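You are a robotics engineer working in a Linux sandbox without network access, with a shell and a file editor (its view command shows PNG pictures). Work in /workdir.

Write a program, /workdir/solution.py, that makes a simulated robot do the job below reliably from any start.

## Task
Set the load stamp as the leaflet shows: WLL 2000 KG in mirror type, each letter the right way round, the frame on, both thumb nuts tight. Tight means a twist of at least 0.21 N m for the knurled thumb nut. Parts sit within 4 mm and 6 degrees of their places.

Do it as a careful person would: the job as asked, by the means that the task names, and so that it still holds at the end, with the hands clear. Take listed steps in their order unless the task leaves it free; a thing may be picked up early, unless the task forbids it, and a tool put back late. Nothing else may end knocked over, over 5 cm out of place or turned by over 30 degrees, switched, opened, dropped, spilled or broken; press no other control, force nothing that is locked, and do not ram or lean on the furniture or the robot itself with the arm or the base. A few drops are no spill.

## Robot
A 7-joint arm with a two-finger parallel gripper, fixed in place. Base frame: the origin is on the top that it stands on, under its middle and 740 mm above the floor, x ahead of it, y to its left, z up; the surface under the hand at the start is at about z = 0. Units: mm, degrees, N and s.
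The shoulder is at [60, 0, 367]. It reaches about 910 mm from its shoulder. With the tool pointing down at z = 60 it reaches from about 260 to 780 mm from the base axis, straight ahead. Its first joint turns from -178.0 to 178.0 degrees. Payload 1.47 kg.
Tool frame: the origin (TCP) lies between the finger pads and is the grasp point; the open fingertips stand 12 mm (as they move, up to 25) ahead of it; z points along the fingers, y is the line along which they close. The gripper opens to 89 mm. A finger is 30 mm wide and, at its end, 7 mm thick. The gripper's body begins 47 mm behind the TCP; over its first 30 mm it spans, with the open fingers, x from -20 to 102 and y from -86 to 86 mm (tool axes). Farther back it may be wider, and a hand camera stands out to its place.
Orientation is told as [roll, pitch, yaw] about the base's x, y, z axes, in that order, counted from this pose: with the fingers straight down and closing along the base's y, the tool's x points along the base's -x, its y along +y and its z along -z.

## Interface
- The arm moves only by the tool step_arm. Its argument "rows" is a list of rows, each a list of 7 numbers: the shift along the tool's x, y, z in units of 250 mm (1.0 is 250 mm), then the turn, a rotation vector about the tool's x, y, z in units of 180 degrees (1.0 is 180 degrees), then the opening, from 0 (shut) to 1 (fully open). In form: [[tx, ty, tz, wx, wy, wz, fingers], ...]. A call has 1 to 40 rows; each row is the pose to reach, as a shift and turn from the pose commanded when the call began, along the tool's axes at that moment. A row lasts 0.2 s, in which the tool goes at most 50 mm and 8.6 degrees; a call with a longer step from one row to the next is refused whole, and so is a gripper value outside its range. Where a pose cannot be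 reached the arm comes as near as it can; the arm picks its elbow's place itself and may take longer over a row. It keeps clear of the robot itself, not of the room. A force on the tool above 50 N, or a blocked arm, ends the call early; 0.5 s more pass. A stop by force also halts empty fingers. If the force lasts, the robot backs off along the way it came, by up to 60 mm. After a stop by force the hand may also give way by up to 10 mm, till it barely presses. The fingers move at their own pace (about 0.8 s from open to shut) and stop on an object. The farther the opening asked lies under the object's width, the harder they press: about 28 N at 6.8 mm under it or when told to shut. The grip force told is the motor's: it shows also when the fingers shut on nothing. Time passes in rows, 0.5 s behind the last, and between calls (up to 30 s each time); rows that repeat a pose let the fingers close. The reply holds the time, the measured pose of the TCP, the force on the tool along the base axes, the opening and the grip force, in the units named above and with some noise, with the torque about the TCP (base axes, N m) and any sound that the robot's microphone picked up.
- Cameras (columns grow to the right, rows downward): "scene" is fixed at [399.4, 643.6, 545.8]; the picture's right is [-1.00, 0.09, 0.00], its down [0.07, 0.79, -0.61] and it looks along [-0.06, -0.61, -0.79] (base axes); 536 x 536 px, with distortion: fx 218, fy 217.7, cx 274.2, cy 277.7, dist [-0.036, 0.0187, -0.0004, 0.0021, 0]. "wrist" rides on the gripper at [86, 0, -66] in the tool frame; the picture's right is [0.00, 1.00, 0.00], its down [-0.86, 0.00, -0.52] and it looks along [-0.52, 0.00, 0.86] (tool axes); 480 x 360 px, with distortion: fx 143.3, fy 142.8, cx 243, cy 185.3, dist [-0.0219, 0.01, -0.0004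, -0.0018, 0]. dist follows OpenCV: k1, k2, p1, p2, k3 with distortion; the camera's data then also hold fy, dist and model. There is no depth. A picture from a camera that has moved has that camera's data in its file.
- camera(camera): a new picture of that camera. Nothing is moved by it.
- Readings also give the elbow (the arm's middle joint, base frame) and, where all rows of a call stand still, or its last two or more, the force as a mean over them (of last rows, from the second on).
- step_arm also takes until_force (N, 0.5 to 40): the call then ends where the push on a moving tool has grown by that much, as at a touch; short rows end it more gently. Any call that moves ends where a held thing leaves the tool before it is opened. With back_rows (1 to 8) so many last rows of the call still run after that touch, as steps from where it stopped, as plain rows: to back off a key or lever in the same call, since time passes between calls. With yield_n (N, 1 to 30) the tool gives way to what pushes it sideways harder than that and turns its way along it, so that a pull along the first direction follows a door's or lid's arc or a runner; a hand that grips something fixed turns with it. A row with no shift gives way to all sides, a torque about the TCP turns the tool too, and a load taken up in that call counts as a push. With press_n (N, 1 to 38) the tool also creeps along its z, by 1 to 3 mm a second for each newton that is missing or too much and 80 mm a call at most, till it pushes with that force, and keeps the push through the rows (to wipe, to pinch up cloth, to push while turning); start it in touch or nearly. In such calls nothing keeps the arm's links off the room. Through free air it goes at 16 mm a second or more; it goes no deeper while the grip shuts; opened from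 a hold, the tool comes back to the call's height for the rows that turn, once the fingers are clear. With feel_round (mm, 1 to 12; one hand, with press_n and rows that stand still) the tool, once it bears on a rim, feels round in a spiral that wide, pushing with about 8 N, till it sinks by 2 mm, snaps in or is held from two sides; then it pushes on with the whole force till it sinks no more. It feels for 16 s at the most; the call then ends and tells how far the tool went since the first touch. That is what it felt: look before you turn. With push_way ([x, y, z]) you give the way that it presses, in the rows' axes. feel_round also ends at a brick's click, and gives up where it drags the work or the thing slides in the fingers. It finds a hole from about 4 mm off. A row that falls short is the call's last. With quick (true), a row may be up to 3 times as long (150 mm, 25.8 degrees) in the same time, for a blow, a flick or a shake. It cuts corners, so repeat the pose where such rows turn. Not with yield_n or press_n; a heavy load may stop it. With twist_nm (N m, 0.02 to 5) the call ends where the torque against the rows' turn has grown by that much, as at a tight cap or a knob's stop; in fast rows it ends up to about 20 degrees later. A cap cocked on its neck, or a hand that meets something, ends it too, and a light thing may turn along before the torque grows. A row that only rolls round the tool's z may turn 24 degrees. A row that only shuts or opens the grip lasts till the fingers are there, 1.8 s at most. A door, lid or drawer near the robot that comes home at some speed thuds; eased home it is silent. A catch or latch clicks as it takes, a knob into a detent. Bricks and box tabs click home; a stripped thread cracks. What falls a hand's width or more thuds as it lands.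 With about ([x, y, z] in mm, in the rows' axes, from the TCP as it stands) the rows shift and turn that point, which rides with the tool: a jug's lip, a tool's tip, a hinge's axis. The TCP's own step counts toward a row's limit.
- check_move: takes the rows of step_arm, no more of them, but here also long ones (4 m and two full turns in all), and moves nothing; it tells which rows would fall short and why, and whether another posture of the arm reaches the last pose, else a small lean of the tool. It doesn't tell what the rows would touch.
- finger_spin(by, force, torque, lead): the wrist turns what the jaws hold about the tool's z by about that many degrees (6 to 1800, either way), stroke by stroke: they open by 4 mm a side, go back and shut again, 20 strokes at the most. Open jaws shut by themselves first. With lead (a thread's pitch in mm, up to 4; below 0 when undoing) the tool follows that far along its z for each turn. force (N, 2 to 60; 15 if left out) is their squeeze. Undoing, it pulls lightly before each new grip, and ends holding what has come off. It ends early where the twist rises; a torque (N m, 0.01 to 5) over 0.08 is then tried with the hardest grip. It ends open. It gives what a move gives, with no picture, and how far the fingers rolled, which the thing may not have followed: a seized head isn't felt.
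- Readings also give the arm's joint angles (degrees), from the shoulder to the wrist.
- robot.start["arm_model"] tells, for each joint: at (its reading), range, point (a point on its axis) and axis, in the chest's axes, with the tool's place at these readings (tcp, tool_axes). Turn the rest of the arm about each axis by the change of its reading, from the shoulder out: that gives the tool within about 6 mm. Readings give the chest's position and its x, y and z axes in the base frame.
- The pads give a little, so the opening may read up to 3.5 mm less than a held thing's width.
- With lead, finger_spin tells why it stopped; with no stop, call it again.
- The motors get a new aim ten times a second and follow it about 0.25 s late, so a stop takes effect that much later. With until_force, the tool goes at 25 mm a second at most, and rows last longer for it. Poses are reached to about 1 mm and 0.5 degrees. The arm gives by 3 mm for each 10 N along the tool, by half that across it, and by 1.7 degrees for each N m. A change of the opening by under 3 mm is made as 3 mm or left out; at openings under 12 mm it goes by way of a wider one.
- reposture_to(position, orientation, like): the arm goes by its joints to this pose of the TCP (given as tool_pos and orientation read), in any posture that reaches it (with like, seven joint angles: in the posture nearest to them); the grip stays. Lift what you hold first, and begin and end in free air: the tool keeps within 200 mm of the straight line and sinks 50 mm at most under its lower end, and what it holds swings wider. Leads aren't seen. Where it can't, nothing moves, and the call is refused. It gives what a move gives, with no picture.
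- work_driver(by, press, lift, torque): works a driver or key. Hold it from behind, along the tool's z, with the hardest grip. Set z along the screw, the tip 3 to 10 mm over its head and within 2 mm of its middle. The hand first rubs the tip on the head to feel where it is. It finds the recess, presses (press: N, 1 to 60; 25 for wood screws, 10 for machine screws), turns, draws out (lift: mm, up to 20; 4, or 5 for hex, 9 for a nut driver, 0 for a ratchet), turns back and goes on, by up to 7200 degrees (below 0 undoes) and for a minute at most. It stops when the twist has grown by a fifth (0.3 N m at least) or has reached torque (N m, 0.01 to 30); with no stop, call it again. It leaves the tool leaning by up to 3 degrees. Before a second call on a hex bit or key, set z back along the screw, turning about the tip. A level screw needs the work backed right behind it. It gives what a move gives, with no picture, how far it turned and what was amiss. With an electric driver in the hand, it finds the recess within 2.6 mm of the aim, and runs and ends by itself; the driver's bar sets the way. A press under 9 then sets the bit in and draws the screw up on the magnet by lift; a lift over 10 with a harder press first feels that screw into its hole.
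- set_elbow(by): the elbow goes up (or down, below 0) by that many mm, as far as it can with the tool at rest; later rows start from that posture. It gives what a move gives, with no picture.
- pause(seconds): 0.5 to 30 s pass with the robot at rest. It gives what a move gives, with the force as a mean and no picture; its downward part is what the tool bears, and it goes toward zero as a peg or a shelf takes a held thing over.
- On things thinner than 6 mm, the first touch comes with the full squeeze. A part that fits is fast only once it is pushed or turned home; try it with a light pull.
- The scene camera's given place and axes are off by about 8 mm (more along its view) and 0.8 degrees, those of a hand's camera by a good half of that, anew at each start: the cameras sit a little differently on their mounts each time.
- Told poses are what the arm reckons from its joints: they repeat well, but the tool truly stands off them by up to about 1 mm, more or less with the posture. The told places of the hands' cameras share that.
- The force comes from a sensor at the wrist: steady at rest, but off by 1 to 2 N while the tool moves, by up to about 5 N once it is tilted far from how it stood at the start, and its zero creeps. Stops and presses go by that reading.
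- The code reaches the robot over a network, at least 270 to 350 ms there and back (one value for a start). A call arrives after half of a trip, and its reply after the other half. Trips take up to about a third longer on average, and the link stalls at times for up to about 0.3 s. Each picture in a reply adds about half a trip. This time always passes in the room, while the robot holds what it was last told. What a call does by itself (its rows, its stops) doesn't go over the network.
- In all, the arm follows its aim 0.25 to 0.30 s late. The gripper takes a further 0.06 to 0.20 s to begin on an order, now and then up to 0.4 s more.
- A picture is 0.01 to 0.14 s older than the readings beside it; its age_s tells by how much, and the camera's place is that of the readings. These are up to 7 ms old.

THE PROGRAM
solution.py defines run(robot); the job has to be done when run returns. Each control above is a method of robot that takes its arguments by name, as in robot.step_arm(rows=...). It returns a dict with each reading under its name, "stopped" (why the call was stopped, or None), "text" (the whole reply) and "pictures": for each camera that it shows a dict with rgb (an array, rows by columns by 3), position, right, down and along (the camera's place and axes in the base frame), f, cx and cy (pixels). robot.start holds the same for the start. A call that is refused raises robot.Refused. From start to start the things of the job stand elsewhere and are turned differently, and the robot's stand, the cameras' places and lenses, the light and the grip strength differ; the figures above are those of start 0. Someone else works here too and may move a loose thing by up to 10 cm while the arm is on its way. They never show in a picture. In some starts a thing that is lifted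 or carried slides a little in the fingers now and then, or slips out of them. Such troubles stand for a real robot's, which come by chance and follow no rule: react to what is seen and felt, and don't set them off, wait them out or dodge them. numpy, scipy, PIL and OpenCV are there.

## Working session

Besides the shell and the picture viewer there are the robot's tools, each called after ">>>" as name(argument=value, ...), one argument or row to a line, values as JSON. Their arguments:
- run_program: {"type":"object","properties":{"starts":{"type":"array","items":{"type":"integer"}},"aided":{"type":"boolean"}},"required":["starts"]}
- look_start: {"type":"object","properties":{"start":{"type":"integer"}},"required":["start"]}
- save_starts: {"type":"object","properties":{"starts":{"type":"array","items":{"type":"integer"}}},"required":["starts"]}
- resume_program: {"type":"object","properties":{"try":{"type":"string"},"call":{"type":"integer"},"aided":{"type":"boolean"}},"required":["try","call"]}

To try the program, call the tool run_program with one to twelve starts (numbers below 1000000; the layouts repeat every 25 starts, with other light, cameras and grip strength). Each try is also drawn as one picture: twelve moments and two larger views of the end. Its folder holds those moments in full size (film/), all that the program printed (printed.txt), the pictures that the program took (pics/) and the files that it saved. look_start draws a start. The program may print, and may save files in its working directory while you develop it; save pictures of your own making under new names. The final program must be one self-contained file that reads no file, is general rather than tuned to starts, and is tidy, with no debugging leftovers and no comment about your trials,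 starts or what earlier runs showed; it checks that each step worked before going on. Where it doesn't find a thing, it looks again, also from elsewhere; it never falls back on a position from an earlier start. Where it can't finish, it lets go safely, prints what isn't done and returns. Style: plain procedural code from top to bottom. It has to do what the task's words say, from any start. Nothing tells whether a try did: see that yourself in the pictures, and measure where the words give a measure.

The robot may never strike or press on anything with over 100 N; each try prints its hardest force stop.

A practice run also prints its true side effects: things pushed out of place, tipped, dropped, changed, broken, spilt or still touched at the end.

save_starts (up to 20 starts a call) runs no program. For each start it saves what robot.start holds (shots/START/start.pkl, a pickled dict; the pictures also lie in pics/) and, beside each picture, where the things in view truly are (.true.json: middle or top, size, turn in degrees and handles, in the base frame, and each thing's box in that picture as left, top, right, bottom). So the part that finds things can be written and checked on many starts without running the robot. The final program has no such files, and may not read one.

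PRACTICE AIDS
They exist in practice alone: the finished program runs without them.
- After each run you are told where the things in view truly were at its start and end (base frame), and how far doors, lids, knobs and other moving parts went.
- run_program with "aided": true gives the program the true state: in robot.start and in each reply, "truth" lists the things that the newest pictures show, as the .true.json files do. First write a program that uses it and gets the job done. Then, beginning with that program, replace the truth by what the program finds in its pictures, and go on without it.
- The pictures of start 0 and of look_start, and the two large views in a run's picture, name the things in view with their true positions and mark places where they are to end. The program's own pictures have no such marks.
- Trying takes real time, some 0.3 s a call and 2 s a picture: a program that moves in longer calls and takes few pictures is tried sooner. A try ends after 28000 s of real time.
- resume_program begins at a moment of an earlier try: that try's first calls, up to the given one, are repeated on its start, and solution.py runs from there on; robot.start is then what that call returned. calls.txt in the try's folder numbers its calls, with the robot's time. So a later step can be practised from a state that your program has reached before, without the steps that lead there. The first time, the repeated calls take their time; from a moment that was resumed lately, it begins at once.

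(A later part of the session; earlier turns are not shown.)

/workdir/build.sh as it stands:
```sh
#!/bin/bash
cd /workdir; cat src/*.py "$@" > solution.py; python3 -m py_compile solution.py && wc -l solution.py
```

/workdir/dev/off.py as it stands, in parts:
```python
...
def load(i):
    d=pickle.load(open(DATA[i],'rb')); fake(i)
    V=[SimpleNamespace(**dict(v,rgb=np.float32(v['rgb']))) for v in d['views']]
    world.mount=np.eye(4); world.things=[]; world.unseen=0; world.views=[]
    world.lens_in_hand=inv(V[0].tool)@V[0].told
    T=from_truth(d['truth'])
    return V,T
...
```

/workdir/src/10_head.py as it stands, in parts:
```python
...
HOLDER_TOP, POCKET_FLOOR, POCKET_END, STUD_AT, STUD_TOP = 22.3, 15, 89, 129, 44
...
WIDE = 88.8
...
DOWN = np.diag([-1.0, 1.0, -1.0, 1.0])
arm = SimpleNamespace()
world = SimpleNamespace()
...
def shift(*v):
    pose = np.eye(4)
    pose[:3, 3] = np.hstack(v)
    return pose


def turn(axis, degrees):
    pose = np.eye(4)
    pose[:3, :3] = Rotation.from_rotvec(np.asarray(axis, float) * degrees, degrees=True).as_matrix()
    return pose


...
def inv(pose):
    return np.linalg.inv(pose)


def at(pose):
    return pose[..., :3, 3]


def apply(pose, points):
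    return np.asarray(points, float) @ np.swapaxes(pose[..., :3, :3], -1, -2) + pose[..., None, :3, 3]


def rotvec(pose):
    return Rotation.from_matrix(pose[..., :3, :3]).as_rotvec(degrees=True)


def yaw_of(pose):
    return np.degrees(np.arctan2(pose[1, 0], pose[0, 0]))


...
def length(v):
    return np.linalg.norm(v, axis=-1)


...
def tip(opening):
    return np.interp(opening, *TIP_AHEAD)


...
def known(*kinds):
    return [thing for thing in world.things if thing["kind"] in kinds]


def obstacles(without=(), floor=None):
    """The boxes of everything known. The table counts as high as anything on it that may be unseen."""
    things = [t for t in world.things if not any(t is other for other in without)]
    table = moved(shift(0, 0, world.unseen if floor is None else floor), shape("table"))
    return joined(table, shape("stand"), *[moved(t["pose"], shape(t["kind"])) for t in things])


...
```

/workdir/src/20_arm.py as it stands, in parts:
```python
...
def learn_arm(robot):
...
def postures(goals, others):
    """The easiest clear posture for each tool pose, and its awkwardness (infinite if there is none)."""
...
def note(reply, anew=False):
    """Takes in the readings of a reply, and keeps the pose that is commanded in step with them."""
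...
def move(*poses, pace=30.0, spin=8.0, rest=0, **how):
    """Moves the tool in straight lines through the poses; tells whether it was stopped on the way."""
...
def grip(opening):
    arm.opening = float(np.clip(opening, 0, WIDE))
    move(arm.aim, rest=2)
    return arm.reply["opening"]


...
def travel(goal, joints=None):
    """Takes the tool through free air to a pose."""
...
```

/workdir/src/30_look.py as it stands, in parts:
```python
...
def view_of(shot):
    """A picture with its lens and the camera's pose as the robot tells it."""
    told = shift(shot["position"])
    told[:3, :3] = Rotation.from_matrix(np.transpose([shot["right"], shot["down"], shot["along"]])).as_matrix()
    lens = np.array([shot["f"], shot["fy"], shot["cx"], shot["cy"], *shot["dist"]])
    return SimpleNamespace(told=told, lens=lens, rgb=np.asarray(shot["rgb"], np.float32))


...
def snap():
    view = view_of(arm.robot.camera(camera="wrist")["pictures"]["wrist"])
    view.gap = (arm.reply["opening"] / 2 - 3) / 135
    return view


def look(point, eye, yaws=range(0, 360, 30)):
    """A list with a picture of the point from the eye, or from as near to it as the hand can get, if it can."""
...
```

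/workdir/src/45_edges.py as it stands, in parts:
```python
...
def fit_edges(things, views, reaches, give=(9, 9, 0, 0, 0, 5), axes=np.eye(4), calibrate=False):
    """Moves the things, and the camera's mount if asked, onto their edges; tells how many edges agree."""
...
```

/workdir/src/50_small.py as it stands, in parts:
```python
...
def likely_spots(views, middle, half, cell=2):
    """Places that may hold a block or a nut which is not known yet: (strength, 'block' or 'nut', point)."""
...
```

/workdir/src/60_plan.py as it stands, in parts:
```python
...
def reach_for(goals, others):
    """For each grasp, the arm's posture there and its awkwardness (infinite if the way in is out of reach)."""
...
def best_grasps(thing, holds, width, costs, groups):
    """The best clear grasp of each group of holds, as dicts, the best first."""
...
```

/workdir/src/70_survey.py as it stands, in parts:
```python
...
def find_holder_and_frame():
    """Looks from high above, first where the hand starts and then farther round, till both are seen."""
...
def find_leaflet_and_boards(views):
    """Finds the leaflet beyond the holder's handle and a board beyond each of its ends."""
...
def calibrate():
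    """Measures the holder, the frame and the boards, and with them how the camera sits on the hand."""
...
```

```bash
cd /workdir && cat > dev/log.py <<'E'

# ---- dev only: logging
import pickle, time
np.set_printoptions(suppress=True,precision=2,linewidth=170)
KIND={'letter w block':'W','letter l block':'L','blank block':'blank','figure two block':'2','zero block':'0','kilogram block':'KG','figure four block':'4','letter t block':'T','knurled thumb nut':'nut','clamp frame':'frame','type holder':'holder','frame rest':'rest','type board':'board','leaflet':'leaflet'}
LOG=open('log.txt','w',buffering=1); CALLS=[0]
def log(*a): print(*a,file=LOG)
class Logged:
    def __init__(s,r): s.r=r; s.truth=r.start.get('truth')
    def __getattr__(s,n):
        f=getattr(s.r,n)
        if n in('start','Refused'): return f
        def call(**k):
            import sys
            who=[]; fr=sys._getframe(1)
            while fr and len(who)<4: who.append(fr.f_code.co_name); fr=fr.f_back
            try: r=f(**k)
            except s.r.Refused as e:
                CALLS[0]+=1; log(CALLS[0],n,'REFUSED',e); raise
            CALLS[0]+=1
            a={x:y for x,y in k.items() if x not in('rows','position','orientation','like')}
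            if 'tool_pos' in r:
                H=world.holder['pose'] if hasattr(world,'holder') else np.eye(4)
                P=shift(r['tool_pos']); P[:3,:3]=Rotation.from_euler('xyz',r['orientation'],degrees=True).as_matrix(); P=inv(H)@P
                F=np.array(r.get('mean force',r['wrist_force']))@H[:3,:3]; T=np.array(r['torque'])@H[:3,:3]
                extra=[l for l in r['text'].split('\n') if l.split(':')[0] not in('t','tool_pos','orientation','wrist_force','mean force','torque','opening','grip_force','joint angles','elbow','chest position','chest axes',"joints allow a turn about the tool's z of") and l.strip()]
                log(CALLS[0],f"t{r['t']:.0f}",'<'.join(who[::1][:3]),n if n!='step_arm' else len(k['rows']),a or '','uvz',at(P).round(1),'rpy',Rotation.from_matrix(P[:3,:3]).as_euler('xyz',degrees=True).round(1),'F',F.round(1),'T',T.round(2),'op',r['opening'],'|',' / '.join(extra)[:330])
            else: log(CALLS[0],'<'.join(who[:3]),n,a)
            if r.get('truth'): s.truth=r['truth']
            return r
        return call
def checkpoint(tag):
    pickle.dump((dict(vars(world)),{k:v for k,v in vars(arm).items() if k not in('robot','reply')}),open(f'state_{tag}.pkl','wb')); log('CHECKPOINT',tag,'call',CALLS[0])
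def restore(robot,f):
    w,a=pickle.load(open(f,'rb')); vars(world).update(w); vars(arm).update(a); arm.robot=robot; note(robot.start)
def truth(*ks):
    H=world.holder['pose']
    for t in arm.robot.truth or []:
        if KIND[t['name']] in ks: log('   TRUE',KIND[t['name']],apply(inv(H),[t['centre']])[0].round(1),'yaw',round((t['yaw']-yaw_of(H)+180)%360-180),'tilt',t['tilt'],t['foot_top_z'],{k:v for k,v in t.items() if k not in('name','centre','yaw','tilt','foot_top_z','size','box')} )
E
cat > dev/e2.py <<'E'
def run(robot):
    robot=Logged(robot)
    learn_arm(robot)
    world.mount, world.things, world.unseen = np.eye(4), [], 275
    world.lens_in_hand=inv(arm.pose)@view_of(robot.start['pictures']['wrist']).told
    move(shift(0,0,max(0,340-at(arm.pose)[2]))@arm.aim)
    find_leaflet_and_boards(find_holder_and_frame())
    world.unseen=42
    views=calibrate()
    S=likely_spots(views,at(world.holder['pose']),560)
    world.things+=[dict(kind='unknown',pose=shift(s[2][:2],0)) for s in S if s[1]=='block' and s[0]>0.25]
    world.things+=[dict(kind='nut',pose=shift(s[2][:2],0)) for s in S if s[1]=='nut' and s[0]>0.55]
    log([(t['kind'],at(t['pose']).round()) for t in world.things])
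    checkpoint('survey')
    F,H=world.frame,world.holder
    holds=np.array([shift(0,0,tip(46)-2)@turn(Z,f)@DOWN for f in (0,180)])
    best=None
    for hold in holds:
        for flip in (0,180):
            seat=H['pose']@shift(0,0,HOLDER_TOP)@turn(Z,flip)
            j,c=reach_for(np.array([F['pose']@hold,shift(0,0,22)@seat@hold]),obstacles([F],0))
            c=c.sum()+abs(j[0,6]-j[1,6])/100
            if best is None or c<best[0]: best=(c,hold,flip)
    _,hold,flip=best
    grip(62); g=F['pose']@hold
    travel(shift(0,0,70)@g); v=snap(); P=F['pose'].copy(); log('refit',fit_edges([F],[v],(4,2,1.5)),at(inv(P)@F['pose']),yaw_of(inv(P)@F['pose'])); g=F['pose']@hold
    move(g,until_force=5); grip(0); arm.held,arm.hold=F,inv(F['pose'])@arm.pose
    move(shift(0,0,45)@arm.aim,rest=3)
    seat=lambda z,v=0:H['pose']@shift(0,v,z)@turn(Z,flip)
    travel(seat(70,-60)@arm.hold); v=snap()
    F['pose']=arm.pose@inv(arm.hold); h0=arm.hold
    n=fit_edges([F],[v],(6,3,1.5),(5,0,4,0,4,0),turn(rotvec(arm.pose),1)); arm.hold=inv(F['pose'])@arm.pose; d=h0@inv(arm.hold); log('in hand',n,at(d),rotvec(d))
    P=H['pose'].copy(); log('holder',fit_edges([H],[v],(4,2,1.5)),at(inv(P)@H['pose']),yaw_of(inv(P)@H['pose']))
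    move(seat(60)@arm.hold,seat(47)@arm.hold,rest=3); snap(); truth('frame','holder')
    checkpoint('over')
    log('frame vs seat',at(inv(seat(0))@arm.pose@inv(arm.hold)),rotvec(inv(seat(0))@arm.pose@inv(arm.hold)))
    for k,dy in enumerate((0,.5,-.5,1,-1)):
        move(seat(47)@turn(Z,dy)@arm.hold,rest=2)
        move(seat(23)@turn(Z,dy)@arm.hold,pace=2,until_force=5)
        z=at(arm.pose@inv(arm.hold))[2]
        if z>30:
            move(arm.aim,rest=10,press_n=10,feel_round=3); z=at(arm.pose@inv(arm.hold))[2]
        if z<41:
            move(shift(0,0,23-z)@arm.aim,pace=2,until_force=8); z=at(arm.pose@inv(arm.hold))[2]
        log('z',z)
        if z<27: break
    snap(); truth('frame','holder')
    grip(58); arm.held=None; move(shift(0,0,60)@arm.aim,rest=2); snap(); truth('frame','holder')
    F['pose']=seat(HOLDER_TOP)
    checkpoint('frame')
    for u in (STUD_AT,-STUD_AT):
        grip(WIDE)
        N=min([t for t in known('nut') if at(t['pose'])[2]<5],key=lambda t:length(at(t['pose'])-at(H['pose']@shift(u,0,0))))
        q=at(N['pose'])+[0,0,7]; V=[v for a in (60,240) for v in look(q,q+at(turn(Z,a)@shift(60,0,115)))]
        P=N['pose'].copy(); log('nut',fit_edges([N],V,(6,3,1.5),(8,8,0,0,0,0)),at(inv(P)@N['pose'])); truth('nut')
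        holds=np.array([shift(0,0,tip(28)+3)@turn(Z,f)@DOWN for f in range(0,360,30)])
        G=best_grasps(N,holds,28,np.zeros(12),np.arange(12))[0]
        grip(G['opening']); g=N['pose']@G['hold']; travel(shift(0,0,60)@g); move(g,until_force=5); grip(0); arm.held,arm.hold=N,inv(N['pose'])@arm.pose
        move(shift(0,0,50)@arm.aim,rest=3); snap()
        tops=np.array([H['pose']@shift(u,0,0)@turn(Z,a) for a in range(0,360,30)]); j,c=postures(shift(0,0,50)@tops@arm.hold,obstacles([N],0)); top=tops[(c+abs(j[:,6])/100).argmin()]
        travel(shift(0,0,90)@top@arm.hold); move(shift(0,0,49)@top@arm.hold,rest=3); snap(); truth('nut')
        move(shift(0,0,34)@top@arm.hold,pace=2,until_force=3); log('nut z',at(arm.pose@inv(arm.hold))[2]); snap(); truth('nut')
        checkpoint(f'nut{u}')
        if u>0:
            move(arm.aim,rest=10,press_n=6,feel_round=3); log('nut z',at(arm.pose@inv(arm.hold))[2]); snap(); truth('nut')
        arm.held=None
        for k in range(6):
            r=note(robot.finger_spin(by=720 if k==0 else 1440,force=15,torque=0.35,lead=1.25),True); arm.opening=r['opening']; snap(); truth('nut','holder','frame')
            log(r['text'])
            if r['stopped']: break
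        N['pose']=shift(0,0,27.3)@top
        move(shift(0,0,60)@arm.aim,rest=2); snap(); truth('nut')
E
./build.sh dev/log.py dev/e2.py
```

```text
1125 solution.py
```

>>> run_program(
  starts=[0,3],
  aided=true,
)

```text
start 0: the program ran to its end; ended at 555 s after 148 calls; force stops 0; side effects: none; picture: runs/015_start0/film.png
truly, at the start (base frame, mm): letter w block middle [308.0, -47.0, 24.0], turned -43.0 degrees; letter l block middle [246.0, 255.0, 15.0], turned 84.0 degrees; letter l block middle [491.0, 278.0, 15.0], turned 84.0 degrees; blank block middle [237.0, 501.0, 20.0], turned -133.0 degrees; figure two block middle [53.0, 245.0, 15.0], turned 55.0 degrees; zero block middle [451.0, -19.0, 15.0], turned -161.0 degrees; zero block middle [259.0, 337.0, 15.0], turned 101.0 degrees; zero block middle [285.0, -102.0, 24.0], turned -51.0 degrees; kilogram block middle [259.0, 45.0, 24.0], turned 95.0 degrees; clamp frame middle [175.0, 276.0, 24.0], turned -88.0 degrees; knurled thumb nut middle [432.0, 393.0, 7.0], turned -65.0 degrees; knurled thumb nut middle [492.0, 180.0, 7.0], turned 51.0 degrees; figure four block middle [349.0, 502.0, 24.0], turned -78.0 degrees; type holder middle [373.0, 269.0, 22.0], turned -90.0 degrees; frame rest middle [175.0, 276.0, 11.0], turned -88.0 degrees; type board middle [290.0, 537.0, 11.0], turned -84.0 degrees
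truly, at the end (base frame, mm): letter w block middle [308.0, -47.0, 24.0], turned -43.0 degrees; letter l block middle [246.0, 255.0, 15.0], turned 84.0 degrees; letter l block middle [507.0, 262.0, 15.0], turned 77.0 degrees; blank block middle [237.0, 501.0, 20.0], turned -133.0 degrees; figure two block middle [53.0, 245.0, 15.0], turned 55.0 degrees; zero block middle [451.0, -19.0, 15.0], turned -161.0 degrees; zero block middle [259.0, 337.0, 15.0], turned 101.0 degrees; zero block middle [285.0, -102.0, 24.0], turned -51.0 degrees; clamp frame middle [416.0, 225.0, 28.0], turned -135.0 degrees; knurled thumb nut middle [324.0, 398.0, 34.0], turned -61.0 degrees; knurled thumb nut middle [354.0, 133.0, 49.0], turned 116.0 degrees; figure four block middle [349.0, 502.0, 24.0], turned -78.0 degrees; type holder middle [372.0, 269.0, 22.0], turned -90.0 degrees; type board middle [290.0, 537.0, 11.0], turned -84.0 degrees; frame rest middle [175.0, 276.0, 11.0], turned -88.0 degrees; leaflet middle [632.0, 279.0, 133.0], turned -91.0 degrees

start 3: the program ran to its end; ended at 669 s after 155 calls; force stops 0; side effects: none; picture: runs/015_start3/film.png
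truly, at the start (base frame, mm): letter w block middle [362.0, 276.0, 15.0], turned -77.0 degrees; letter l block middle [425.0, 715.0, 15.0], turned 37.0 degrees; letter l block middle [363.0, 349.0, 15.0], turned 104.0 degrees; blank block middle [73.0, 665.0, 11.0], turned -64.0 degrees; figure two block middle [35.0, 623.0, 15.0], turned -62.0 degrees; zero block middle [219.0, -70.0, 15.0], turned 107.0 degrees; zero block middle [172.0, 751.0, 15.0], turned 100.0 degrees; zero block middle [352.0, 177.0, 24.0], turned -73.0 degrees; kilogram block middle [128.0, 437.0, 15.0], turned -172.0 degrees; clamp frame middle [-6.0, 401.0, 24.0], turned -72.0 degrees; knurled thumb nut middle [297.0, 416.0, 7.0], turned -67.0 degrees; knurled thumb nut middle [273.0, 304.0, 7.0], turned -90.0 degrees; type holder middle [248.0, 353.0, 22.0], turned -92.0 degrees; leaflet middle [503.0, 344.0, 133.0], turned -92.0 degrees; figure four block middle [313.0, 581.0, 24.0], turned -85.0 degrees; type board middle [258.0, 95.0, 11.0], turned -91.0 degrees
truly, at the end (base frame, mm): letter w block middle [362.0, 276.0, 15.0], turned -77.0 degrees; letter l block middle [425.0, 715.0, 15.0], turned 37.0 degrees; letter l block middle [363.0, 349.0, 15.0], turned 104.0 degrees; blank block middle [73.0, 665.0, 11.0], turned -64.0 degrees; figure two block middle [35.0, 623.0, 15.0], turned -62.0 degrees; zero block middle [219.0, -70.0, 15.0], turned 107.0 degrees; zero block middle [172.0, 751.0, 15.0], turned 100.0 degrees; zero block middle [352.0, 177.0, 24.0], turned -73.0 degrees; kilogram block middle [128.0, 437.0, 15.0], turned -172.0 degrees; clamp frame middle [202.0, 354.0, 37.0], turned -93.0 degrees; knurled thumb nut middle [196.0, 513.0, 14.0], turned 120.0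 degrees; knurled thumb nut middle [195.0, 226.0, 36.0], turned -46.0 degrees; type holder middle [249.0, 353.0, 22.0], turned -92.0 degrees; figure four block middle [313.0, 581.0, 24.0], turned -85.0 degrees; type board middle [259.0, 623.0, 11.0], turned -92.0 degrees; frame rest middle [-6.0, 401.0, 11.0], turned -72.0 degrees
```

```bash
cd /workdir && for s in 0 3; do echo == $s; awk '/CHECKPOINT survey/{p=1} p' runs/015_start$s/log.txt | grep -v -E "^[a-z_]+( [a-z]+)*: |camera \{|^joints allow" | cut -c1-330 | head -64; done
```

```text
== 0
CHECKPOINT survey call 58
59 t99 move<grip<run 3  uvz [ 369. -104.  245.] rpy [ 0.2  0.1 90.5] F [-0.  -0.2 -0.1] T [0.01 0.04 0.01] op 62.1 | 
60 t101 travel<run<<module> reposture_to  uvz [ 369.2 -103.9  425.5] rpy [-0.  -0.1 90.4] F [ 0.1 -0.2 -0.1] T [0.01 0.02 0.01] op 62.1 | 
61 t105 travel<run<<module> reposture_to  uvz [  -6.3 -148.9  292.6] rpy [ 0.1 -0.2  2.3] F [0.1 0.  0. ] T [-0.01  0.01  0.01] op 62.1 | 
62 t106 travel<run<<module> reposture_to  uvz [  -6.3 -148.6  111.9] rpy [ 0.1 -0.2  2.3] F [ 0.2  0.1 -0.1] T [-0.02  0.02  0.01] op 62.1 | 
refit 133 [ 0.04 -0.1   0.  ] -0.05631592824668159
64 t111 move<run<<module> 3 {'until_force': 5} uvz [  -5.5 -148.1   43.4] rpy [0.1 0.2 1.8] F [ 0.1 -0.1  0.1] T [0.01 0.02 0.01] op 62.1 | 
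65 t113 move<grip<run 3  uvz [  -5.3 -148.2   43.6] rpy [-0.   0.2  1.9] F [ 0.2 -0.1  0.4] T [ 0.   -0.01  0.  ] op 46.1 | 
66 t114 move<run<<module> 5  uvz [  -5.3 -148.2   88.2] rpy [-0.   0.2  1.9] F [ 0.3 -0.1 -1. ] T [-0.01 -0.02  0.  ] op 46.1 | 
67 t116 travel<run<<module> reposture_to  uvz [  1.1 -59.2  92.4] rpy [ 0.   0.3 -0.3] F [ 0.2 -0.2 -1.2] T [0.02 0.02 0.  ] op 46.1 | 
in hand 48 [29.38 -0.09 -0.52] [ 0.    0.03 -0.  ]
holder 32 [0.1  0.12 0.  ] 0.08635884727306277
69 t119 move<run<<module> 7  uvz [29.3 -0.7 70.6] rpy [ 0.   0.3 -0.4] F [ 0.2  0.1 -1.4] T [-0.01  0.03  0.01] op 46.1 | 
   TRUE frame [28.8 -0.8 51. ] yaw 0 tilt 0 [48.0, 54.0] {}
   TRUE holder [-0.4 49.1 22. ] yaw 0 tilt 0 [0.0, 44.0] {}
CHECKPOINT over call 70
frame vs seat [ 0.82  0.64 47.53] [-0.   -0.07 -0.2 ]
71 t121 move<run<<module> 3  uvz [29.3 -0.6 70.6] rpy [ 0.   0.3 -0.4] F [ 0.3 -0.  -1.4] T [-0.01  0.03  0.01] op 46.1 | 
72 t124 move<run<<module> 12 {'until_force': 5} uvz [29.7 -0.1 57.9] rpy [ 0.  -0.1 -0.4] F [ 0.3 -0.5 -0.4] T [ 0.08  0.09 -0.01] op 46.1 | stopped in row 9: the force on the tool changed by as much as was asked; the commanded pose now lies on the row's line, as far along as the tool got
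73 t141 move<run<<module> 11 {'press_n': 10, 'feel_round': 3} uvz [29.4  2.2 55.6] rpy [ 0.3  0.5 -1.2] F [-0.1 -0.4  6.8] T [-0.09  0.32  0.  ] op 46.1 | the tool went since the first touch: [2.4, 0.1, -2.2]
74 t142 move<run<<module> 5 {'until_force': 8} uvz [30.6  1.5 55.5] rpy [ 0.3  0.6 -0.5] F [-0.3  0.2  0.8] T [-0.06  0.03 -0.01] op 46.1 | stopped in row 3: the force on the tool changed by as much as was asked; the commanded pose now lies on the row's line, as far along as the tool got
z 32.585504548342215
75 t144 move<run<<module> 3  uvz [29.5 -0.  70.2] rpy [-0.3 -0.4  0.6] F [ 0.2 -0.1 -1.1] T [-0.    0.03  0.01] op 46.1 | 
76 t146 move<run<<module> 12 {'until_force': 5} uvz [29.6  0.1 55.6] rpy [-0.2  0.1  0.6] F [-0.1  0.1  0.2] T [-0.    0.12  0.02] op 46.1 | stopped in row 10: the force on the tool changed by as much as was asked; the commanded pose now lies on the row's line, as far along as the tool got
77 t164 move<run<<module> 11 {'press_n': 10, 'feel_round': 3} uvz [30.9  2.2 52.8] rpy [ 0.  -0.1  2.5] F [-0.2 -0.2  6.7] T [0.01 0.28 0.21] op 46.1 | the tool went since the first touch: [1.9, -1.4, -2.6]
78 t165 move<run<<module> 4 {'until_force': 8} uvz [32.   1.8 52.7] rpy [ 0.  -0.3  2.4] F [-0.1  0.4 -0.8] T [-0.03  0.02  0.  ] op 46.1 | stopped in row 3: the force on the tool changed by as much as was asked; the commanded pose now lies on the row's line, as far along as the tool got
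z 29.314329236818036
79 t167 move<run<<module> 3  uvz [30.9 -1.1 70.4] rpy [-0.3  0.3 -1. ] F [ 0.1  0.  -1. ] T [-0.05 -0.01  0.01] op 46.1 | 
80 t170 move<run<<module> 12 {'until_force': 5} uvz [30.5 -0.5 52.8] rpy [-0.3  0.2 -1. ] F [ 0.3 -0.3 -0.4] T [ 0.03 -0.06  0.01] op 46.1 | stopped in row 11: the force on the tool changed by as much as was asked; the commanded pose now lies on the row's line, as far along as the tool got
81 t172 move<run<<module> 4 {'until_force': 8} uvz [30.4 -0.2 52.7] rpy [-0.3  0.3 -1. ] F [-0.1 -0.  -0.1] T [ 0.   -0.15  0.  ] op 46.1 | stopped in row 4: the force on the tool changed by as much as was asked; the commanded pose now lies on the row's line, as far along as the tool got
z 29.628884785262837
82 t173 move<run<<module> 3  uvz [30.9 -0.1 69.5] rpy [0.1 0.1 0.8] F [ 0.   0.1 -1. ] T [-0.02 -0.03  0.01] op 46.1 | 
83 t176 move<run<<module> 12 {'until_force': 5} uvz [29.9 -0.2 52.6] rpy [0.1 0.2 0.8] F [-0.5 -0.   0.4] T [-0.04  0.19  0.01] op 46.1 | stopped in row 12: the force on the tool changed by as much as was asked; the commanded pose now lies on the row's line, as far along as the tool got
84 t178 move<run<<module> 4 {'until_force': 8} uvz [30.6  0.1 52.5] rpy [0.1 0.2 0.8] F [-0.3 -0.  -0.7] T [0. 0. 0.] op 46.1 | stopped in row 4: the force on the tool changed by as much as was asked; the commanded pose now lies on the row's line, as far along as the tool got
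z 29.37537570097624
85 t179 move<run<<module> 3  uvz [30.3 -0.9 70.4] rpy [ 0.  0. -1.] F [-0.1 -0.1 -1.1] T [ 0.   -0.01  0.01] op 46.1 | 
86 t182 move<run<<module> 12 {'until_force': 5} uvz [29.4 -0.6 52.3] rpy [ 0.   0.1 -0.9] F [-0.3  0.3  0.2] T [-0.03 -0.16  0.03] op 46.1 | stopped in row 11: the force on the tool changed by as much as was asked; the commanded pose now lies on the row's line, as far along as the tool got
87 t184 move<run<<module> 4 {'until_force': 8} uvz [29.8 -0.6 52.3] rpy [ 0.   0.  -0.9] F [-0.1 -0.3 -0.3] T [ 0.02 -0.13  0.02] op 46.1 | stopped in row 4: the force on the tool changed by as much as was asked; the commanded pose now lies on the row's line, as far along as the tool got
z 29.070839430889006
   TRUE frame [28.8 -0.8 38. ] yaw -1 tilt 5 [23.0, 54.0] {}
   TRUE holder [-0.4 49.1 22. ] yaw 0 tilt 0 [0.0, 44.0] {}
89 t186 move<grip<run 3  uvz [29.7 -0.5 52.2] rpy [ 0.  0. -1.] F [0.1 0.1 0.1] T [-0.02  0.03  0.01] op 57.9 | 
90 t188 move<run<<module> 4  uvz [ 30.8  -0.7 112. ] rpy [-0.3  0.2 -1.1] F [ 0.2 -0.1  0.4] T [-0.05 -0.    0.01] op 57.9 | 
   TRUE frame [28.8 -0.8 38. ] yaw -1 tilt 5 [22.0, 54.0] {}
   TRUE holder [-0.4 49.1 22. ] yaw 0 tilt 0 [0.0, 44.0] {}
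CHECKPOINT frame call 91
92 t190 move<grip<run 3  uvz [ 30.7  -0.7 111.9] rpy [-0.3  0.2 -1.1] F [ 0.   0.1 -0. ] T [-0.02 -0.    0.01] op 88.8 | 
93 t193 travel<look<run reposture_to  uvz [119.5 137.9  83.2] rpy [-11.2 -16.7 -28. ] F [0.6 0.  0.1] T [-0.    0.07 -0.01] op 88.8 | 
95 t195 travel<look<run reposture_to  uvz [119.4 137.4 123.3] rpy [-11.2 -16.6 -28. ] F [ 0.6 -0.4  0.1] T [0.06 0.08 0.01] op 88.8 | 
96 t198 travel<look<run reposture_to  uvz [110.9  55.9 123.2] rpy [  -0.1    0.  -119.9] F [-0.   0.1  0.2] T [-0.01  0.01  0.01] op 88.8 | 
97 t199 travel<look<run reposture_to  uvz [110.9  55.1  82.8] rpy [   0.    -0.1 -119.8] F [0.  0.  0.2] T [-0.01 -0.    0.01] op 88.8 | 
nut 91 [0.18 0.02 0.  ]
   TRUE nut [-124.7  107.6    7. ] yaw 25 tilt 0 [0.0, 13.0] {}
   TRUE nut [ 88.1 168.4   7. ] yaw 141 tilt 0 [0.0, 13.0] {}
99 t202 move<grip<run 3  uvz [110.9  56.3  83.3] rpy [  -0.1   -0.1 -119.8] F [-0.1  0.4  0.1] T [-0.09 -0.05  0.02] op 43.2 | 
100 t203 travel<run<<module> reposture_to  uvz [110.4  56.2 124. ] rpy [  -0.2    0.  -119.9] F [-0.1  0.4  0.3] T [-0.05 -0.    0.01] op 43.2 | 
101 t206 travel<run<<module> reposture_to  uvz [ 97.7 112.6 126.8] rpy [  0.4  -0.3 -29.3] F [-0.1  0.3  0.2] T [-0.03 -0.    0.01] op 43.2 | 
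102 t209 travel<run<<module> reposture_to  uvz [ 88.7 168.5 127.1] rpy [ 0.  -0.1 60.3] F [-0.   0.1  0.1] T [-0.02 -0.01  0.02] op 43.2 | 
103 t210 travel<run<<module> reposture_to  uvz [ 89.2 168.4  87.9] rpy [-0.  -0.1 60.2] F [0.3 0.1 0. ] T [-0.01  0.04  0.01] op 43.2 | 
104 t213 move<run<<module> 2 {'until_force': 5} uvz [ 88.4 168.2  27.7] rpy [ 0.1 -0.1 60.2] F [-0.   0.3  0. ] T [-0.03 -0.    0.01] op 43.2 | 
105 t215 move<grip<run 3  uvz [ 88.5 168.1  27.9] rpy [ 0.1 -0.1 60.2] F [0.  0.4 0.3] T [-0.04 -0.01  0.01] op 27.5 | 
106 t217 move<run<<module> 5  uvz [ 88.2 168.2  77.8] rpy [ 0.   0.1 60.1] F [-0.  -0.  -0.4] T [-0.03 -0.03  0.01] op 27.5 | 
108 t221 travel<run<<module> reposture_to  uvz [128.8   0.1 117.4] rpy [  0.1  -0.1 -59.9] F [-0.4 -0.1 -0.3] T [ 0.02 -0.05  0.  ] op 27.5 | 
109 t223 move<run<<module> 5  uvz [128.5   1.5  77.7] rpy [  0.1   0.  -59.8] F [-0.6 -0.1  2.1] T [0.01 0.   0.01] op 27.5 | 
== 3
CHECKPOINT survey call 64
65 t102 move<grip<run 3  uvz [363.5  41.  157.3] rpy [ 2.5 19.9 92.2] F [ 0.1  0.  -0.5] T [-0.02  0.02 -0.02] op 61.9 | 
66 t104 travel<run<<module> reposture_to  uvz [155.1  88.7 160.9] rpy [-8.6 -4.9 53.8] F [0.4 0.  0.3] T [-0.    0.06 -0.01] op 61.9 | 
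67 t107 travel<run<<module> reposture_to  uvz [ -38.  -207.2  112.4] rpy [-0.1 -0.2 20.4] F [ 0.1 -0.4  0.1] T [ 0.06  0.02 -0.01] op 61.9 | 
refit 123 [-0.07 -0.29  0.  ] -0.032812171395382145
69 t111 move<run<<module> 3 {'until_force': 5} uvz [ -38.4 -206.1   42.2] rpy [ 0.2  0.3 20.4] F [-0.1 -0.4  0.2] T [ 0.05 -0.01 -0.01] op 61.9 | 
70 t113 move<grip<run 3  uvz [ -38.5 -206.1   42.5] rpy [ 0.2  0.4 20.4] F [-0.1 -0.3  0.7] T [ 0.05 -0.03 -0.01] op 46.0 | 
71 t115 move<run<<module> 5  uvz [ -38.1 -206.    87.5] rpy [ 0.2  0.3 20.5] F [ 0.1 -0.4 -1. ] T [ 0.06 -0.05 -0.01] op 46.0 | 
72 t116 travel<run<<module> reposture_to  uvz [ -1.2 -58.5  92.4] rpy [-0.1  0.7 -0.5] F [-3.6 -2.  -0.9] T [-0.    0.04 -0.33] op 46.0 | 
in hand 17 [-0.43  0.01  2.72] [-0.    0.48 -0.  ]
holder 30 [-0.01  0.4   0.  ] 0.16113436601782707
74 t119 move<run<<module> 7  uvz [ 0.2 -0.7 65.3] rpy [0.4 0.5 0.4] F [-0.  -0.1 -1.1] T [ 0.01  0.   -0.01] op 46.0 | 
   TRUE frame [ 1.   0.8 46. ] yaw 0 tilt 1 [43.0, 50.0] {}
   TRUE holder [ 1.5 48.8 22. ] yaw 0 tilt 0 [0.0, 44.0] {}
CHECKPOINT over call 75
frame vs seat [-0.77  0.89 46.52] [-0.2   0.38  0.38]
76 t121 move<run<<module> 3  uvz [ 0.1 -0.7 65.3] rpy [0.4 0.5 0.4] F [ 0.  -0.1 -1.1] T [ 0.01 -0.02  0.  ] op 46.0 | 
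77 t124 move<run<<module> 12 {'until_force': 5} uvz [ 0.4 -0.9 46.1] rpy [0.3 0.5 0.4] F [ 0.2 -1.1  0.9] T [ 0.05 -0.01  0.  ] op 46.0 | stopped in row 12: the force on the tool changed by as much as was asked; the commanded pose now lies on the row's line, as far along as the tool got
78 t126 move<run<<module> 3 {'until_force': 8} uvz [ 0.5 -0.8 46.1] rpy [0.3 0.5 0.4] F [ 0.2 -0.9  1. ] T [ 0.01 -0.02  0.  ] op 46.0 | stopped in row 3: the force on the tool changed by as much as was asked; the commanded pose now lies on the row's line, as far along as the tool got
z 27.3184904020608
79 t127 move<run<<module> 3  uvz [-0.6  0.  65.6] rpy [0.3 1.2 0.3] F [-0.  -2.5 -1.4] T [-0.    0.04 -0.33] op 46.0 | 
80 t130 move<run<<module> 12 {'until_force': 5} uvz [-0.7  0.2 46.1] rpy [0.1 0.9 0.2] F [ 0.6 -0.8  0.5] T [-0.03 -0.07 -0.05] op 46.0 | stopped in row 12: the force on the tool changed by as much as was asked; the commanded pose now lies on the row's line, as far along as the tool got
81 t132 move<run<<module> 3 {'until_force': 8} uvz [-0.7  0.1 46.1] rpy [-0.   1.   0.3] F [ 0.3 -0.3  0.2] T [ 0.05 -0.02 -0.06] op 46.0 | stopped in row 3: the force on the tool changed by as much as was asked; the commanded pose now lies on the row's line, as far along as the tool got
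z 27.3155411716699
82 t133 move<run<<module> 3  uvz [-0.5  0.1 65.2] rpy [0.6 0.7 0. ] F [ 0.2 -1.4 -1. ] T [ 0.03 -0.04  0.09] op 46.0 | 
83 t136 move<run<<module> 12 {'until_force': 5} uvz [-0.5  0.  46.2] rpy [ 0.6  0.7 -0.2] F [ 0.6 -1.3  0.4] T [-0.04 -0.07  0.01] op 46.0 | stopped in row 12: the force on the tool changed by as much as was asked; the commanded pose now lies on the row's line, as far along as the tool got
84 t138 move<run<<module> 3 {'until_force': 8} uvz [-0.5  0.  46.2] rpy [ 0.6  0.7 -0.2] F [ 0.1 -1.   0.9] T [-0.03 -0.05  0.  ] op 46.0 | stopped in row 3: the force on the tool changed by as much as was asked; the commanded pose now lies on the row's line, as far along as the tool got
z 27.415356339599406
85 t139 move<run<<module> 3  uvz [-0.6 -0.2 64.5] rpy [0.1 1.2 0.2] F [-0.2 -3.2 -1.4] T [-0.06  0.08 -0.39] op 46.0 | 
86 t143 move<run<<module> 12 {'until_force': 5} uvz [-0.8  0.1 46.1] rpy [0.1 0.9 0.2] F [-0.1 -1.1  0.1] T [-0.01 -0.13 -0.22] op 46.0 | stopped in row 12: the force on the tool changed by as much as was asked; the commanded pose now lies on the row's line, as far along as the tool got
87 t144 move<run<<module> 3 {'until_force': 8} uvz [-0.8  0.3 46. ] rpy [-0.1  0.8  0.1] F [ 1.4 -2.5  1.1] T [ 0.04 -0.07 -0.1 ] op 46.0 | stopped in row 3: the force on the tool changed by as much as was asked; the commanded pose now lies on the row's line, as far along as the tool got
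z 27.217867034078147
88 t146 move<run<<module> 3  uvz [-0.6  0.9 65.3] rpy [ 0.3  1.3 -0.2] F [ 1.1 -2.  -1.8] T [ 0.04  0.07 -0.18] op 46.0 | 
89 t147 move<run<<module> 12 {'until_force': 5} uvz [-0.6  0.8 65.2] rpy [ 0.4  1.2 -0.1] F [ 0.8 -0.5 -1.3] T [ 0.04 -0.05 -0.03] op 46.0 | stopped in row 3: the force on the tool changed by as much as was asked; the commanded pose now lies on the row's line, as far along as the tool got
90 t150 move<run<<module> 11 {'press_n': 10, 'feel_round': 3} uvz [ 0.4  0.7 55.5] rpy [ 0.5  2.4 -0.6] F [ 1.9 -1.   4.7] T [0.07 0.17 0.09] op 46.0 | the tool went since the first touch: [-0.3, -1.0, -5.8] / stopped in row 11: it sank and bears again, or is held from two sides; the commanded pose is now the measured one
91 t152 move<run<<module> 7 {'until_force': 8} uvz [ 0.4  0.6 55.5] rpy [ 0.5  2.4 -0.6] F [-0.2 -0.3 -0.4] T [ 0.04  0.04 -0.01] op 46.0 | stopped in row 3: the force on the tool changed by as much as was asked; the commanded pose now lies on the row's line, as far along as the tool got
z 36.70785206369397
   TRUE frame [ 1.   1.8 37. ] yaw -1 tilt 5 [22.0, 51.0] {}
   TRUE holder [ 1.5 48.8 22. ] yaw 0 tilt 0 [0.0, 44.0] {}
93 t154 move<grip<run 3  uvz [ 0.2  0.6 55.4] rpy [ 0.5  2.5 -0.6] F [-0.1 -0.3  0.2] T [ 0.05 -0.01  0.  ] op 58.3 | 
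94 t156 move<run<<module> 4  uvz [  0.4   0.5 115.1] rpy [ 0.5  2.5 -0.6] F [ 0.  -0.5  0.2] T [ 0.05 -0.03 -0.01] op 58.3 | 
   TRUE frame [ 1.   1.8 37. ] yaw -1 tilt 5 [22.0, 51.0] {}
   TRUE holder [ 1.5 48.8 22. ] yaw 0 tilt 0 [0.0, 44.0] {}
CHECKPOINT frame call 95
96 t158 move<grip<run 3  uvz [  0.3   0.6 115. ] rpy [ 0.5  2.5 -0.6] F [-0.2 -0.4 -0.1] T [ 0.06  0.   -0.01] op 88.3 | 
97 t159 travel<look<run reposture_to  uvz [87.7 52.3 88.7] rpy [ -1.6 -19.9 -28.1] F [-0.5  0.5  0.1] T [-0.07 -0.05 -0.01] op 88.3 | 
99 t161 travel<look<run reposture_to  uvz [ 87.5  52.1 128.9] rpy [ -1.5 -19.8 -27.9] F [-0.6  0.5 -0.3] T [-0.08 -0.07 -0.02] op 88.3 | 
100 t165 travel<look<run reposture_to  uvz [ -0.3  53.2 122.9] rpy [ -12.   -16.  -176.6] F [-0.3 -0.7  0.2] T [ 0.08 -0.03 -0.04] op 88.3 | 
101 t166 travel<look<run reposture_to  uvz [-0.4 52.8 83. ] rpy [ -12.1  -16.  -176.4] F [-0.1 -0.4  0.3] T [ 0.04 -0.02 -0.03] op 88.3 | 
nut 61 [0.89 0.04 0.  ]
   TRUE nut [-63.1  95.8   7. ] yaw 25 tilt 0 [0.0, 13.0] {}
   TRUE nut [49.6 75.4  7. ] yaw 2 tilt 0 [0.0, 13.0] {}
103 t169 move<grip<run 3  uvz [-0.3 52.9 83.2] rpy [ -12.1  -16.  -176.4] F [-0.1 -0.5  0.2] T [ 0.06 -0.03 -0.04] op 42.4 | 
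104 t170 travel<run<<module> reposture_to  uvz [  0.2  52.6 123.2] rpy [ -12.   -16.  -176.3] F [-0.2 -0.3  0.3] T [ 0.02 -0.02 -0.04] op 42.4 | 
105 t174 travel<run<<module> reposture_to  uvz [ 48.4  75.2 128. ] rpy [ -0.1   0.2 -28. ] F [-0.2 -0.1  0. ] T [ 0.01 -0.02 -0.01] op 42.4 | 
106 t175 travel<run<<module> reposture_to  uvz [49.3 74.8 88. ] rpy [ -0.1   0.1 -28.1] F [0.  0.  0.1] T [-0.02 -0.01 -0.02] op 42.4 | 
107 t178 move<run<<module> 2 {'until_force': 5} uvz [48.7 75.1 28. ] rpy [  0.3  -0.1 -28.1] F [-0.3 -0.3  0.3] T [ 0.03 -0.04 -0.01] op 42.4 | 
108 t180 move<grip<run 3  uvz [48.7 75.2 28. ] rpy [  0.3  -0.1 -28.1] F [-0.3 -0.4  0.5] T [ 0.05 -0.05 -0.01] op 27.9 | 
109 t182 move<run<<module> 5  uvz [49.1 75.5 77.9] rpy [  0.3  -0.1 -28.1] F [-0.4 -0.2 -0.2] T [ 0.02 -0.08 -0.01] op 27.9 | 
111 t184 travel<run<<module> reposture_to  uvz [128.7  -0.  117.7] rpy [  0.3  -0.2 -29.9] F [-0.5 -0.2 -0.6] T [ 0.02 -0.05 -0.01] op 27.9 | 
112 t186 move<run<<module> 5  uvz [129.1   0.5  77.1] rpy [  0.3  -0.2 -29.9] F [-0.3 -0.  -0.4] T [ 0.   -0.02 -0.01] op 27.9 | 
   TRUE nut [-63.1  95.8   7. ] yaw 25 tilt 0 [0.0, 13.0] {}
   TRUE nut [130.1   0.9  56. ] yaw -1 tilt 0 [49.0, 62.0] {}
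114 t188 move<run<<module> 8 {'until_force': 3} uvz [128.4   0.5  71.8] rpy [  0.2  -0.1 -29.9] F [-0.4 -0.3 -0.1] T [-0.01 -0.01  0.  ] op 27.9 | stopped in row 5: the force on the tool changed by as much as was asked; the commanded pose now lies on the row's line, as far along as the tool got
```

View /workdir/runs/015_start0/film.png

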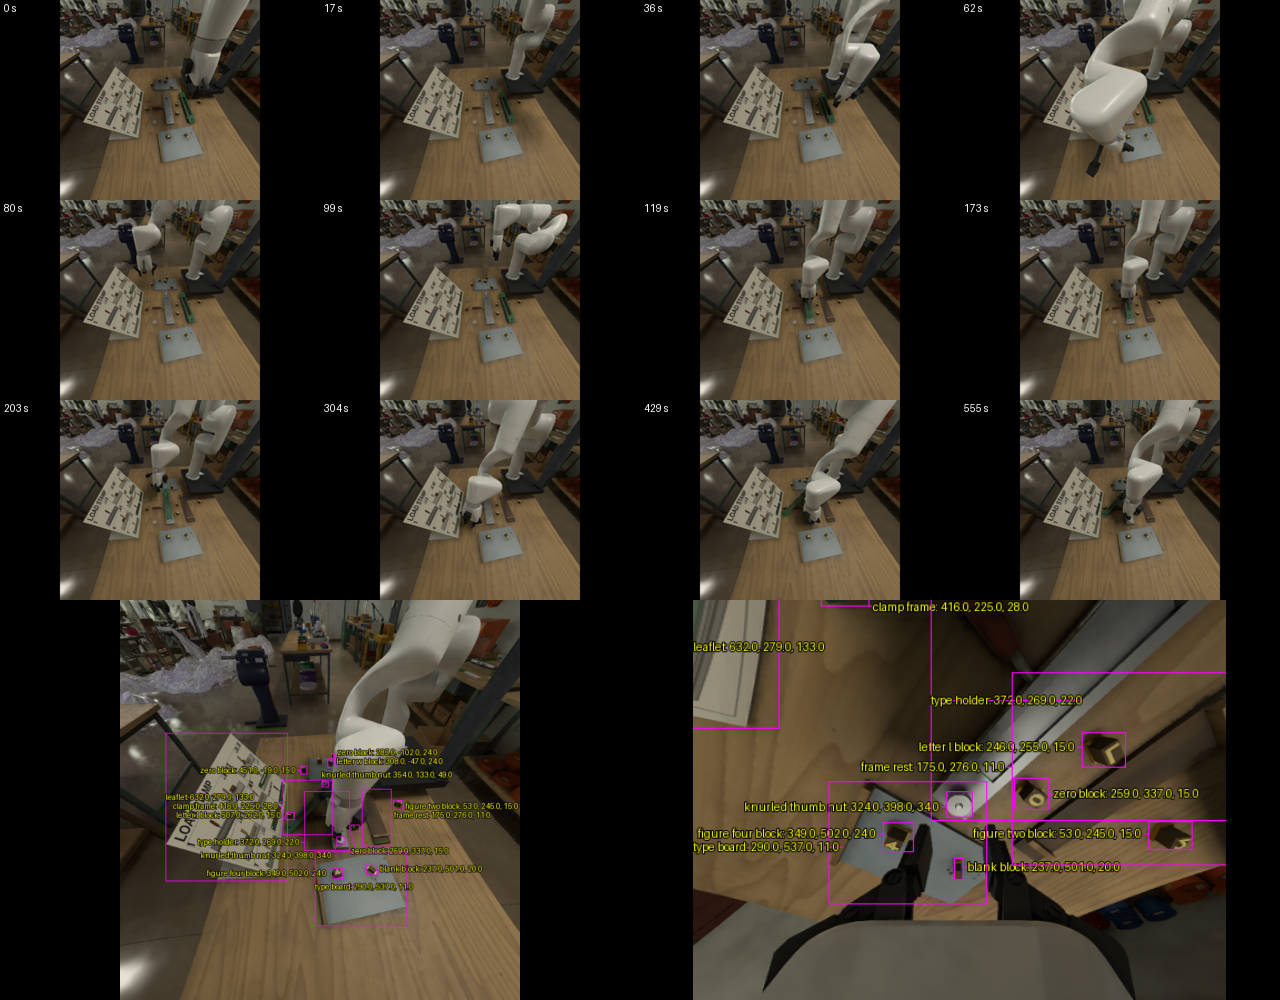

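```bash
cd /workdir && awk '/CHECKPOINT nut-129/{p=1} p' runs/015_start0/log.txt | grep -v -E "^[a-z_]+( [a-z]+)*: |camera \{|^joints allow|TRUE (holder|frame)" | cut -c1-520 | head -40; echo; grep -B9 "CHECKPOINT nut-129" runs/015_start0/log.txt | cut -c1-250;  echo; awk '/CHECKPOINT nut129/{p=1} p' runs/015_start3/log.txt | grep -v -E "^[a-z_]+( [a-z]+)*: |camera \{|^joints allow|TRUE (holder|frame)" | cut -c1-480 | head -14; ls runs/015_start0/pics | grep png | tr '\n' ' '
```

```text
CHECKPOINT nut-129 call 138
139 t368 run<<module><_run_code finger_spin {'by': 720, 'force': 15, 'torque': 0.35, 'lead': 1.25} uvz [-129.2   -0.6   60.7] rpy [  0.5  -0.1 149.5] F [ 0.   0.2 -0.1] T [-0.04  0.02  0.02] op 41.9 | fingers rolled: 720.0 / strokes: 5
   TRUE nut [-129.2   -0.5   39. ] yaw 29 tilt 0 [33.0, 46.0] {}
   TRUE nut [135.6  29.6  50. ] yaw -154 tilt 13 [39.0, 61.0] {}
141 t429 run<<module><_run_code finger_spin {'by': 1440, 'force': 15, 'torque': 0.35, 'lead': 1.25} uvz [-129.4   -0.1   58.6] rpy [  0.1   0.  129. ] F [ 0.   0.2 -0.1] T [-0.07  0.03  0.02] op 41.9 | fingers rolled: 920.0 / strokes: 6
   TRUE nut [-129.2   -0.5   36. ] yaw -171 tilt 0 [30.0, 43.0] {}
   TRUE nut [135.6  29.6  50. ] yaw -154 tilt 13 [39.0, 60.0] {}
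143 t501 run<<module><_run_code finger_spin {'by': 1440, 'force': 15, 'torque': 0.35, 'lead': 1.25} uvz [-129.9   -0.3   56.7] rpy [ 0.7  0.7 -4.4] F [-0.1  0.3  0.2] T [-0.05 -0.02  0.01] op 41.9 | fingers rolled: 625.0 / strokes: 7
   TRUE nut [-129.2   -0.5   34. ] yaw 29 tilt 0 [28.0, 41.0] {}
   TRUE nut [135.6  30.6  49. ] yaw -154 tilt 14 [38.0, 60.0] {}
145 t552 run<<module><_run_code finger_spin {'by': 1440, 'force': 15, 'torque': 0.35, 'lead': 1.25} uvz [-129.5   -0.8   56. ] rpy [  -0.4    0.2 -138.4] F [-0.2  0.2  0.1] T [-0.06 -0.01  0.01] op 42.4 | fingers rolled: 464.0 / strokes: 6 / stopped: the twist at the wrist rose to the torque asked for
   TRUE nut [-129.2   -0.5   34. ] yaw 29 tilt 0 [28.0, 41.0] {}
   TRUE nut [135.6  30.6  49. ] yaw -154 tilt 14 [38.0, 60.0] {}
147 t555 move<run<<module> 4  uvz [-128.5   -0.2  116.3] rpy [  -0.4    0.2 -138.4] F [-0.   0.   0.3] T [-0.06  0.01  0.01] op 42.4 | 
   TRUE nut [-129.2   -0.5   34. ] yaw 29 tilt 0 [28.0, 41.0] {}
   TRUE nut [135.6  30.6  49. ] yaw -154 tilt 14 [38.0, 60.0] {}

135 t323 move<run<<module> 5  uvz [-128.2   -0.7   77.2] rpy [  0.1   0.2 -30.2] F [-0.1  0.2 -0.6] T [-0.07  0.02  0.01] op 28.0 | 
136 snap<run<<module> camera {'camera': 'wrist'}
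   TRUE nut [-129.2   -0.5   56. ] yaw 29 tilt 0 [49.0, 62.0] {}
   TRUE nut [135.6  28.6  50. ] yaw -154 tilt 13 [39.0, 61.0] {}
137 t326 move<run<<module> 8 {'until_force': 3} uvz [-128.7   -0.8   63.2] rpy [  0.1   0.2 -30.2] F [0.1 0.1 0.4] T [-0.02 -0.    0.02] op 28.0 | stopped in row 8: the force on the tool changed by as much as was asked; the commanded pose now lies on
nut z 35.30211710822639
138 snap<run<<module> camera {'camera': 'wrist'}
   TRUE nut [-129.2   -0.5   42. ] yaw 29 tilt 0 [35.0, 48.0] {}
   TRUE nut [135.6  28.6  50. ] yaw -154 tilt 13 [39.0, 61.0] {}
CHECKPOINT nut-129 call 138

CHECKPOINT nut129 call 115
116 t195 move<run<<module> 11 {'press_n': 6, 'feel_round': 3} uvz [128.6  -0.2  63.3] rpy [  0.5   0.3 -30.1] F [-0.2 -0.8  4.5] T [ 0.03 -0.06  0.01] op 27.9 | the tool went since the first touch: [-0.2, 0.0, -0.2] / stopped in row 11: it sank and bears again, or is held from two sides; the commanded pose is now the measured one
nut z 35.29827213560557
   TRUE nut [-63.1  95.8   7. ] yaw 25 tilt 0 [0.0, 13.0] {}
   TRUE nut [130.1  -0.1  42. ] yaw 0 tilt 0 [35.0, 48.0] {}
118 t260 run<<module><_run_code finger_spin {'by': 720, 'force': 15, 'torque': 0.35, 'lead': 1.25} uvz [129.4  -0.4  60.1] rpy [  -0.3    0.3 -131.1] F [-0.3 -0.1 -0.1] T [ 0.02 -0.01 -0.01] op 41.6 | fingers rolled: 520.0 / strokes: 9
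   TRUE nut [-63.1  95.8   7. ] yaw 25 tilt 0 [0.0, 13.0] {}
   TRUE nut [130.1  -0.1  40. ] yaw -161 tilt 0 [34.0, 47.0] {}
120 t322 run<<module><_run_code finger_spin {'by': 1440, 'force': 15, 'torque': 0.35, 'lead': 1.25} uvz [129.4  -0.7  58.8] rpy [  -0.1    0.5 -121.9] F [-0.2 -0.3 -0. ] T [ 0.03  0.01 -0.01] op 41.6 | fingers rolled: 410.0 / strokes: 7
   TRUE nut [-63.1  95.8   7. ] yaw 25 tilt 0 [0.0, 13.0] {}
   TRUE nut [130.1  -0.1  39. ] yaw 149 tilt 0 [32.0, 45.0] {}
122 t382 run<<module><_run_code finger_spin {'by': 1440, 'force': 15, 'torque': 0.35, 'lead': 1.25} uvz [129.7   0.1  56.4] rpy [   0.8    0.9 -122.8] F [-0.3 -0.1  0.2] T [ 0.   -0.02 -0.01] op 41.6 | fingers rolled: 420.0 / strokes: 7
   TRUE nut [-63.1  95.8   7. ] yaw 25 tilt 0 [0.0, 13.0] {}
   TRUE nut [130.1  -0.1  37. ] yaw 89 tilt 0 [31.0, 44.0] {}
000_scene.png 000_wrist.png 003_wrist.png 006_wrist.png 008_wrist.png 011_wrist.png 013_wrist.png 016_wrist.png 018_wrist.png 021_wrist.png 023_wrist.png 027_wrist.png 030_wrist.png 034_wrist.png 036_wrist.png 040_wrist.png 043_wrist.png 045_wrist.png 048_wrist.png 050_wrist.png 053_wrist.png 055_wrist.png 058_wrist.png 060_wrist.png 063_wrist.png 065_wrist.png 068_wrist.png 073_wrist.png 080_wrist.png 086_wrist.png 089_wrist.png 111_wrist.png 114_wrist.png 118_wrist.png 122_wrist.png 133_wrist.png 136_wrist.png 138_wrist.png 141_wrist.png 144_wrist.png 146_wrist.png 149_wrist.png 153_wrist.png 162_wrist.png 166_wrist.png 168_wrist.png 171_wrist.png 174_wrist.png 177_wrist.png 180_wrist.png 182_wrist.png 
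```

```bash
cd /workdir && ls runs/015_start3/pics | grep png | tr '\n' ' ' | cut -c380-; python3 -c "
import cv2,glob,numpy as np
a=sorted(glob.glob('runs/015_start0/pics/*wrist.png')); b=sorted(glob.glob('runs/015_start3/pics/*wrist.png'))
f=[a[27],a[28],b[28],b[29],b[34],b[35]]; print(f)
t=[cv2.resize(cv2.imread(x),None,fx=1.3,fy=1.3,interpolation=cv2.INTER_CUBIC) for x in f]
cv2.imwrite('tmp/a.png',np.vstack([np.hstack(t[:2]),np.hstack(t[2:4]),np.hstack(t[4:])]))
"
```

```text
84_wrist.png 090_wrist.png 093_wrist.png 114_wrist.png 117_wrist.png 120_wrist.png 125_wrist.png 135_wrist.png 138_wrist.png 141_wrist.png 143_wrist.png 146_wrist.png 149_wrist.png 152_wrist.png 155_wrist.png 157_wrist.png 160_wrist.png 164_wrist.png 173_wrist.png 176_wrist.png 178_wrist.png 181_wrist.png 184_wrist.png 187_wrist.png 189_wrist.png 
['runs/015_start0/pics/080_wrist.png', 'runs/015_start0/pics/086_wrist.png', 'runs/015_start3/pics/093_wrist.png', 'runs/015_start3/pics/114_wrist.png', 'runs/015_start3/pics/138_wrist.png', 'runs/015_start3/pics/141_wrist.png']
```

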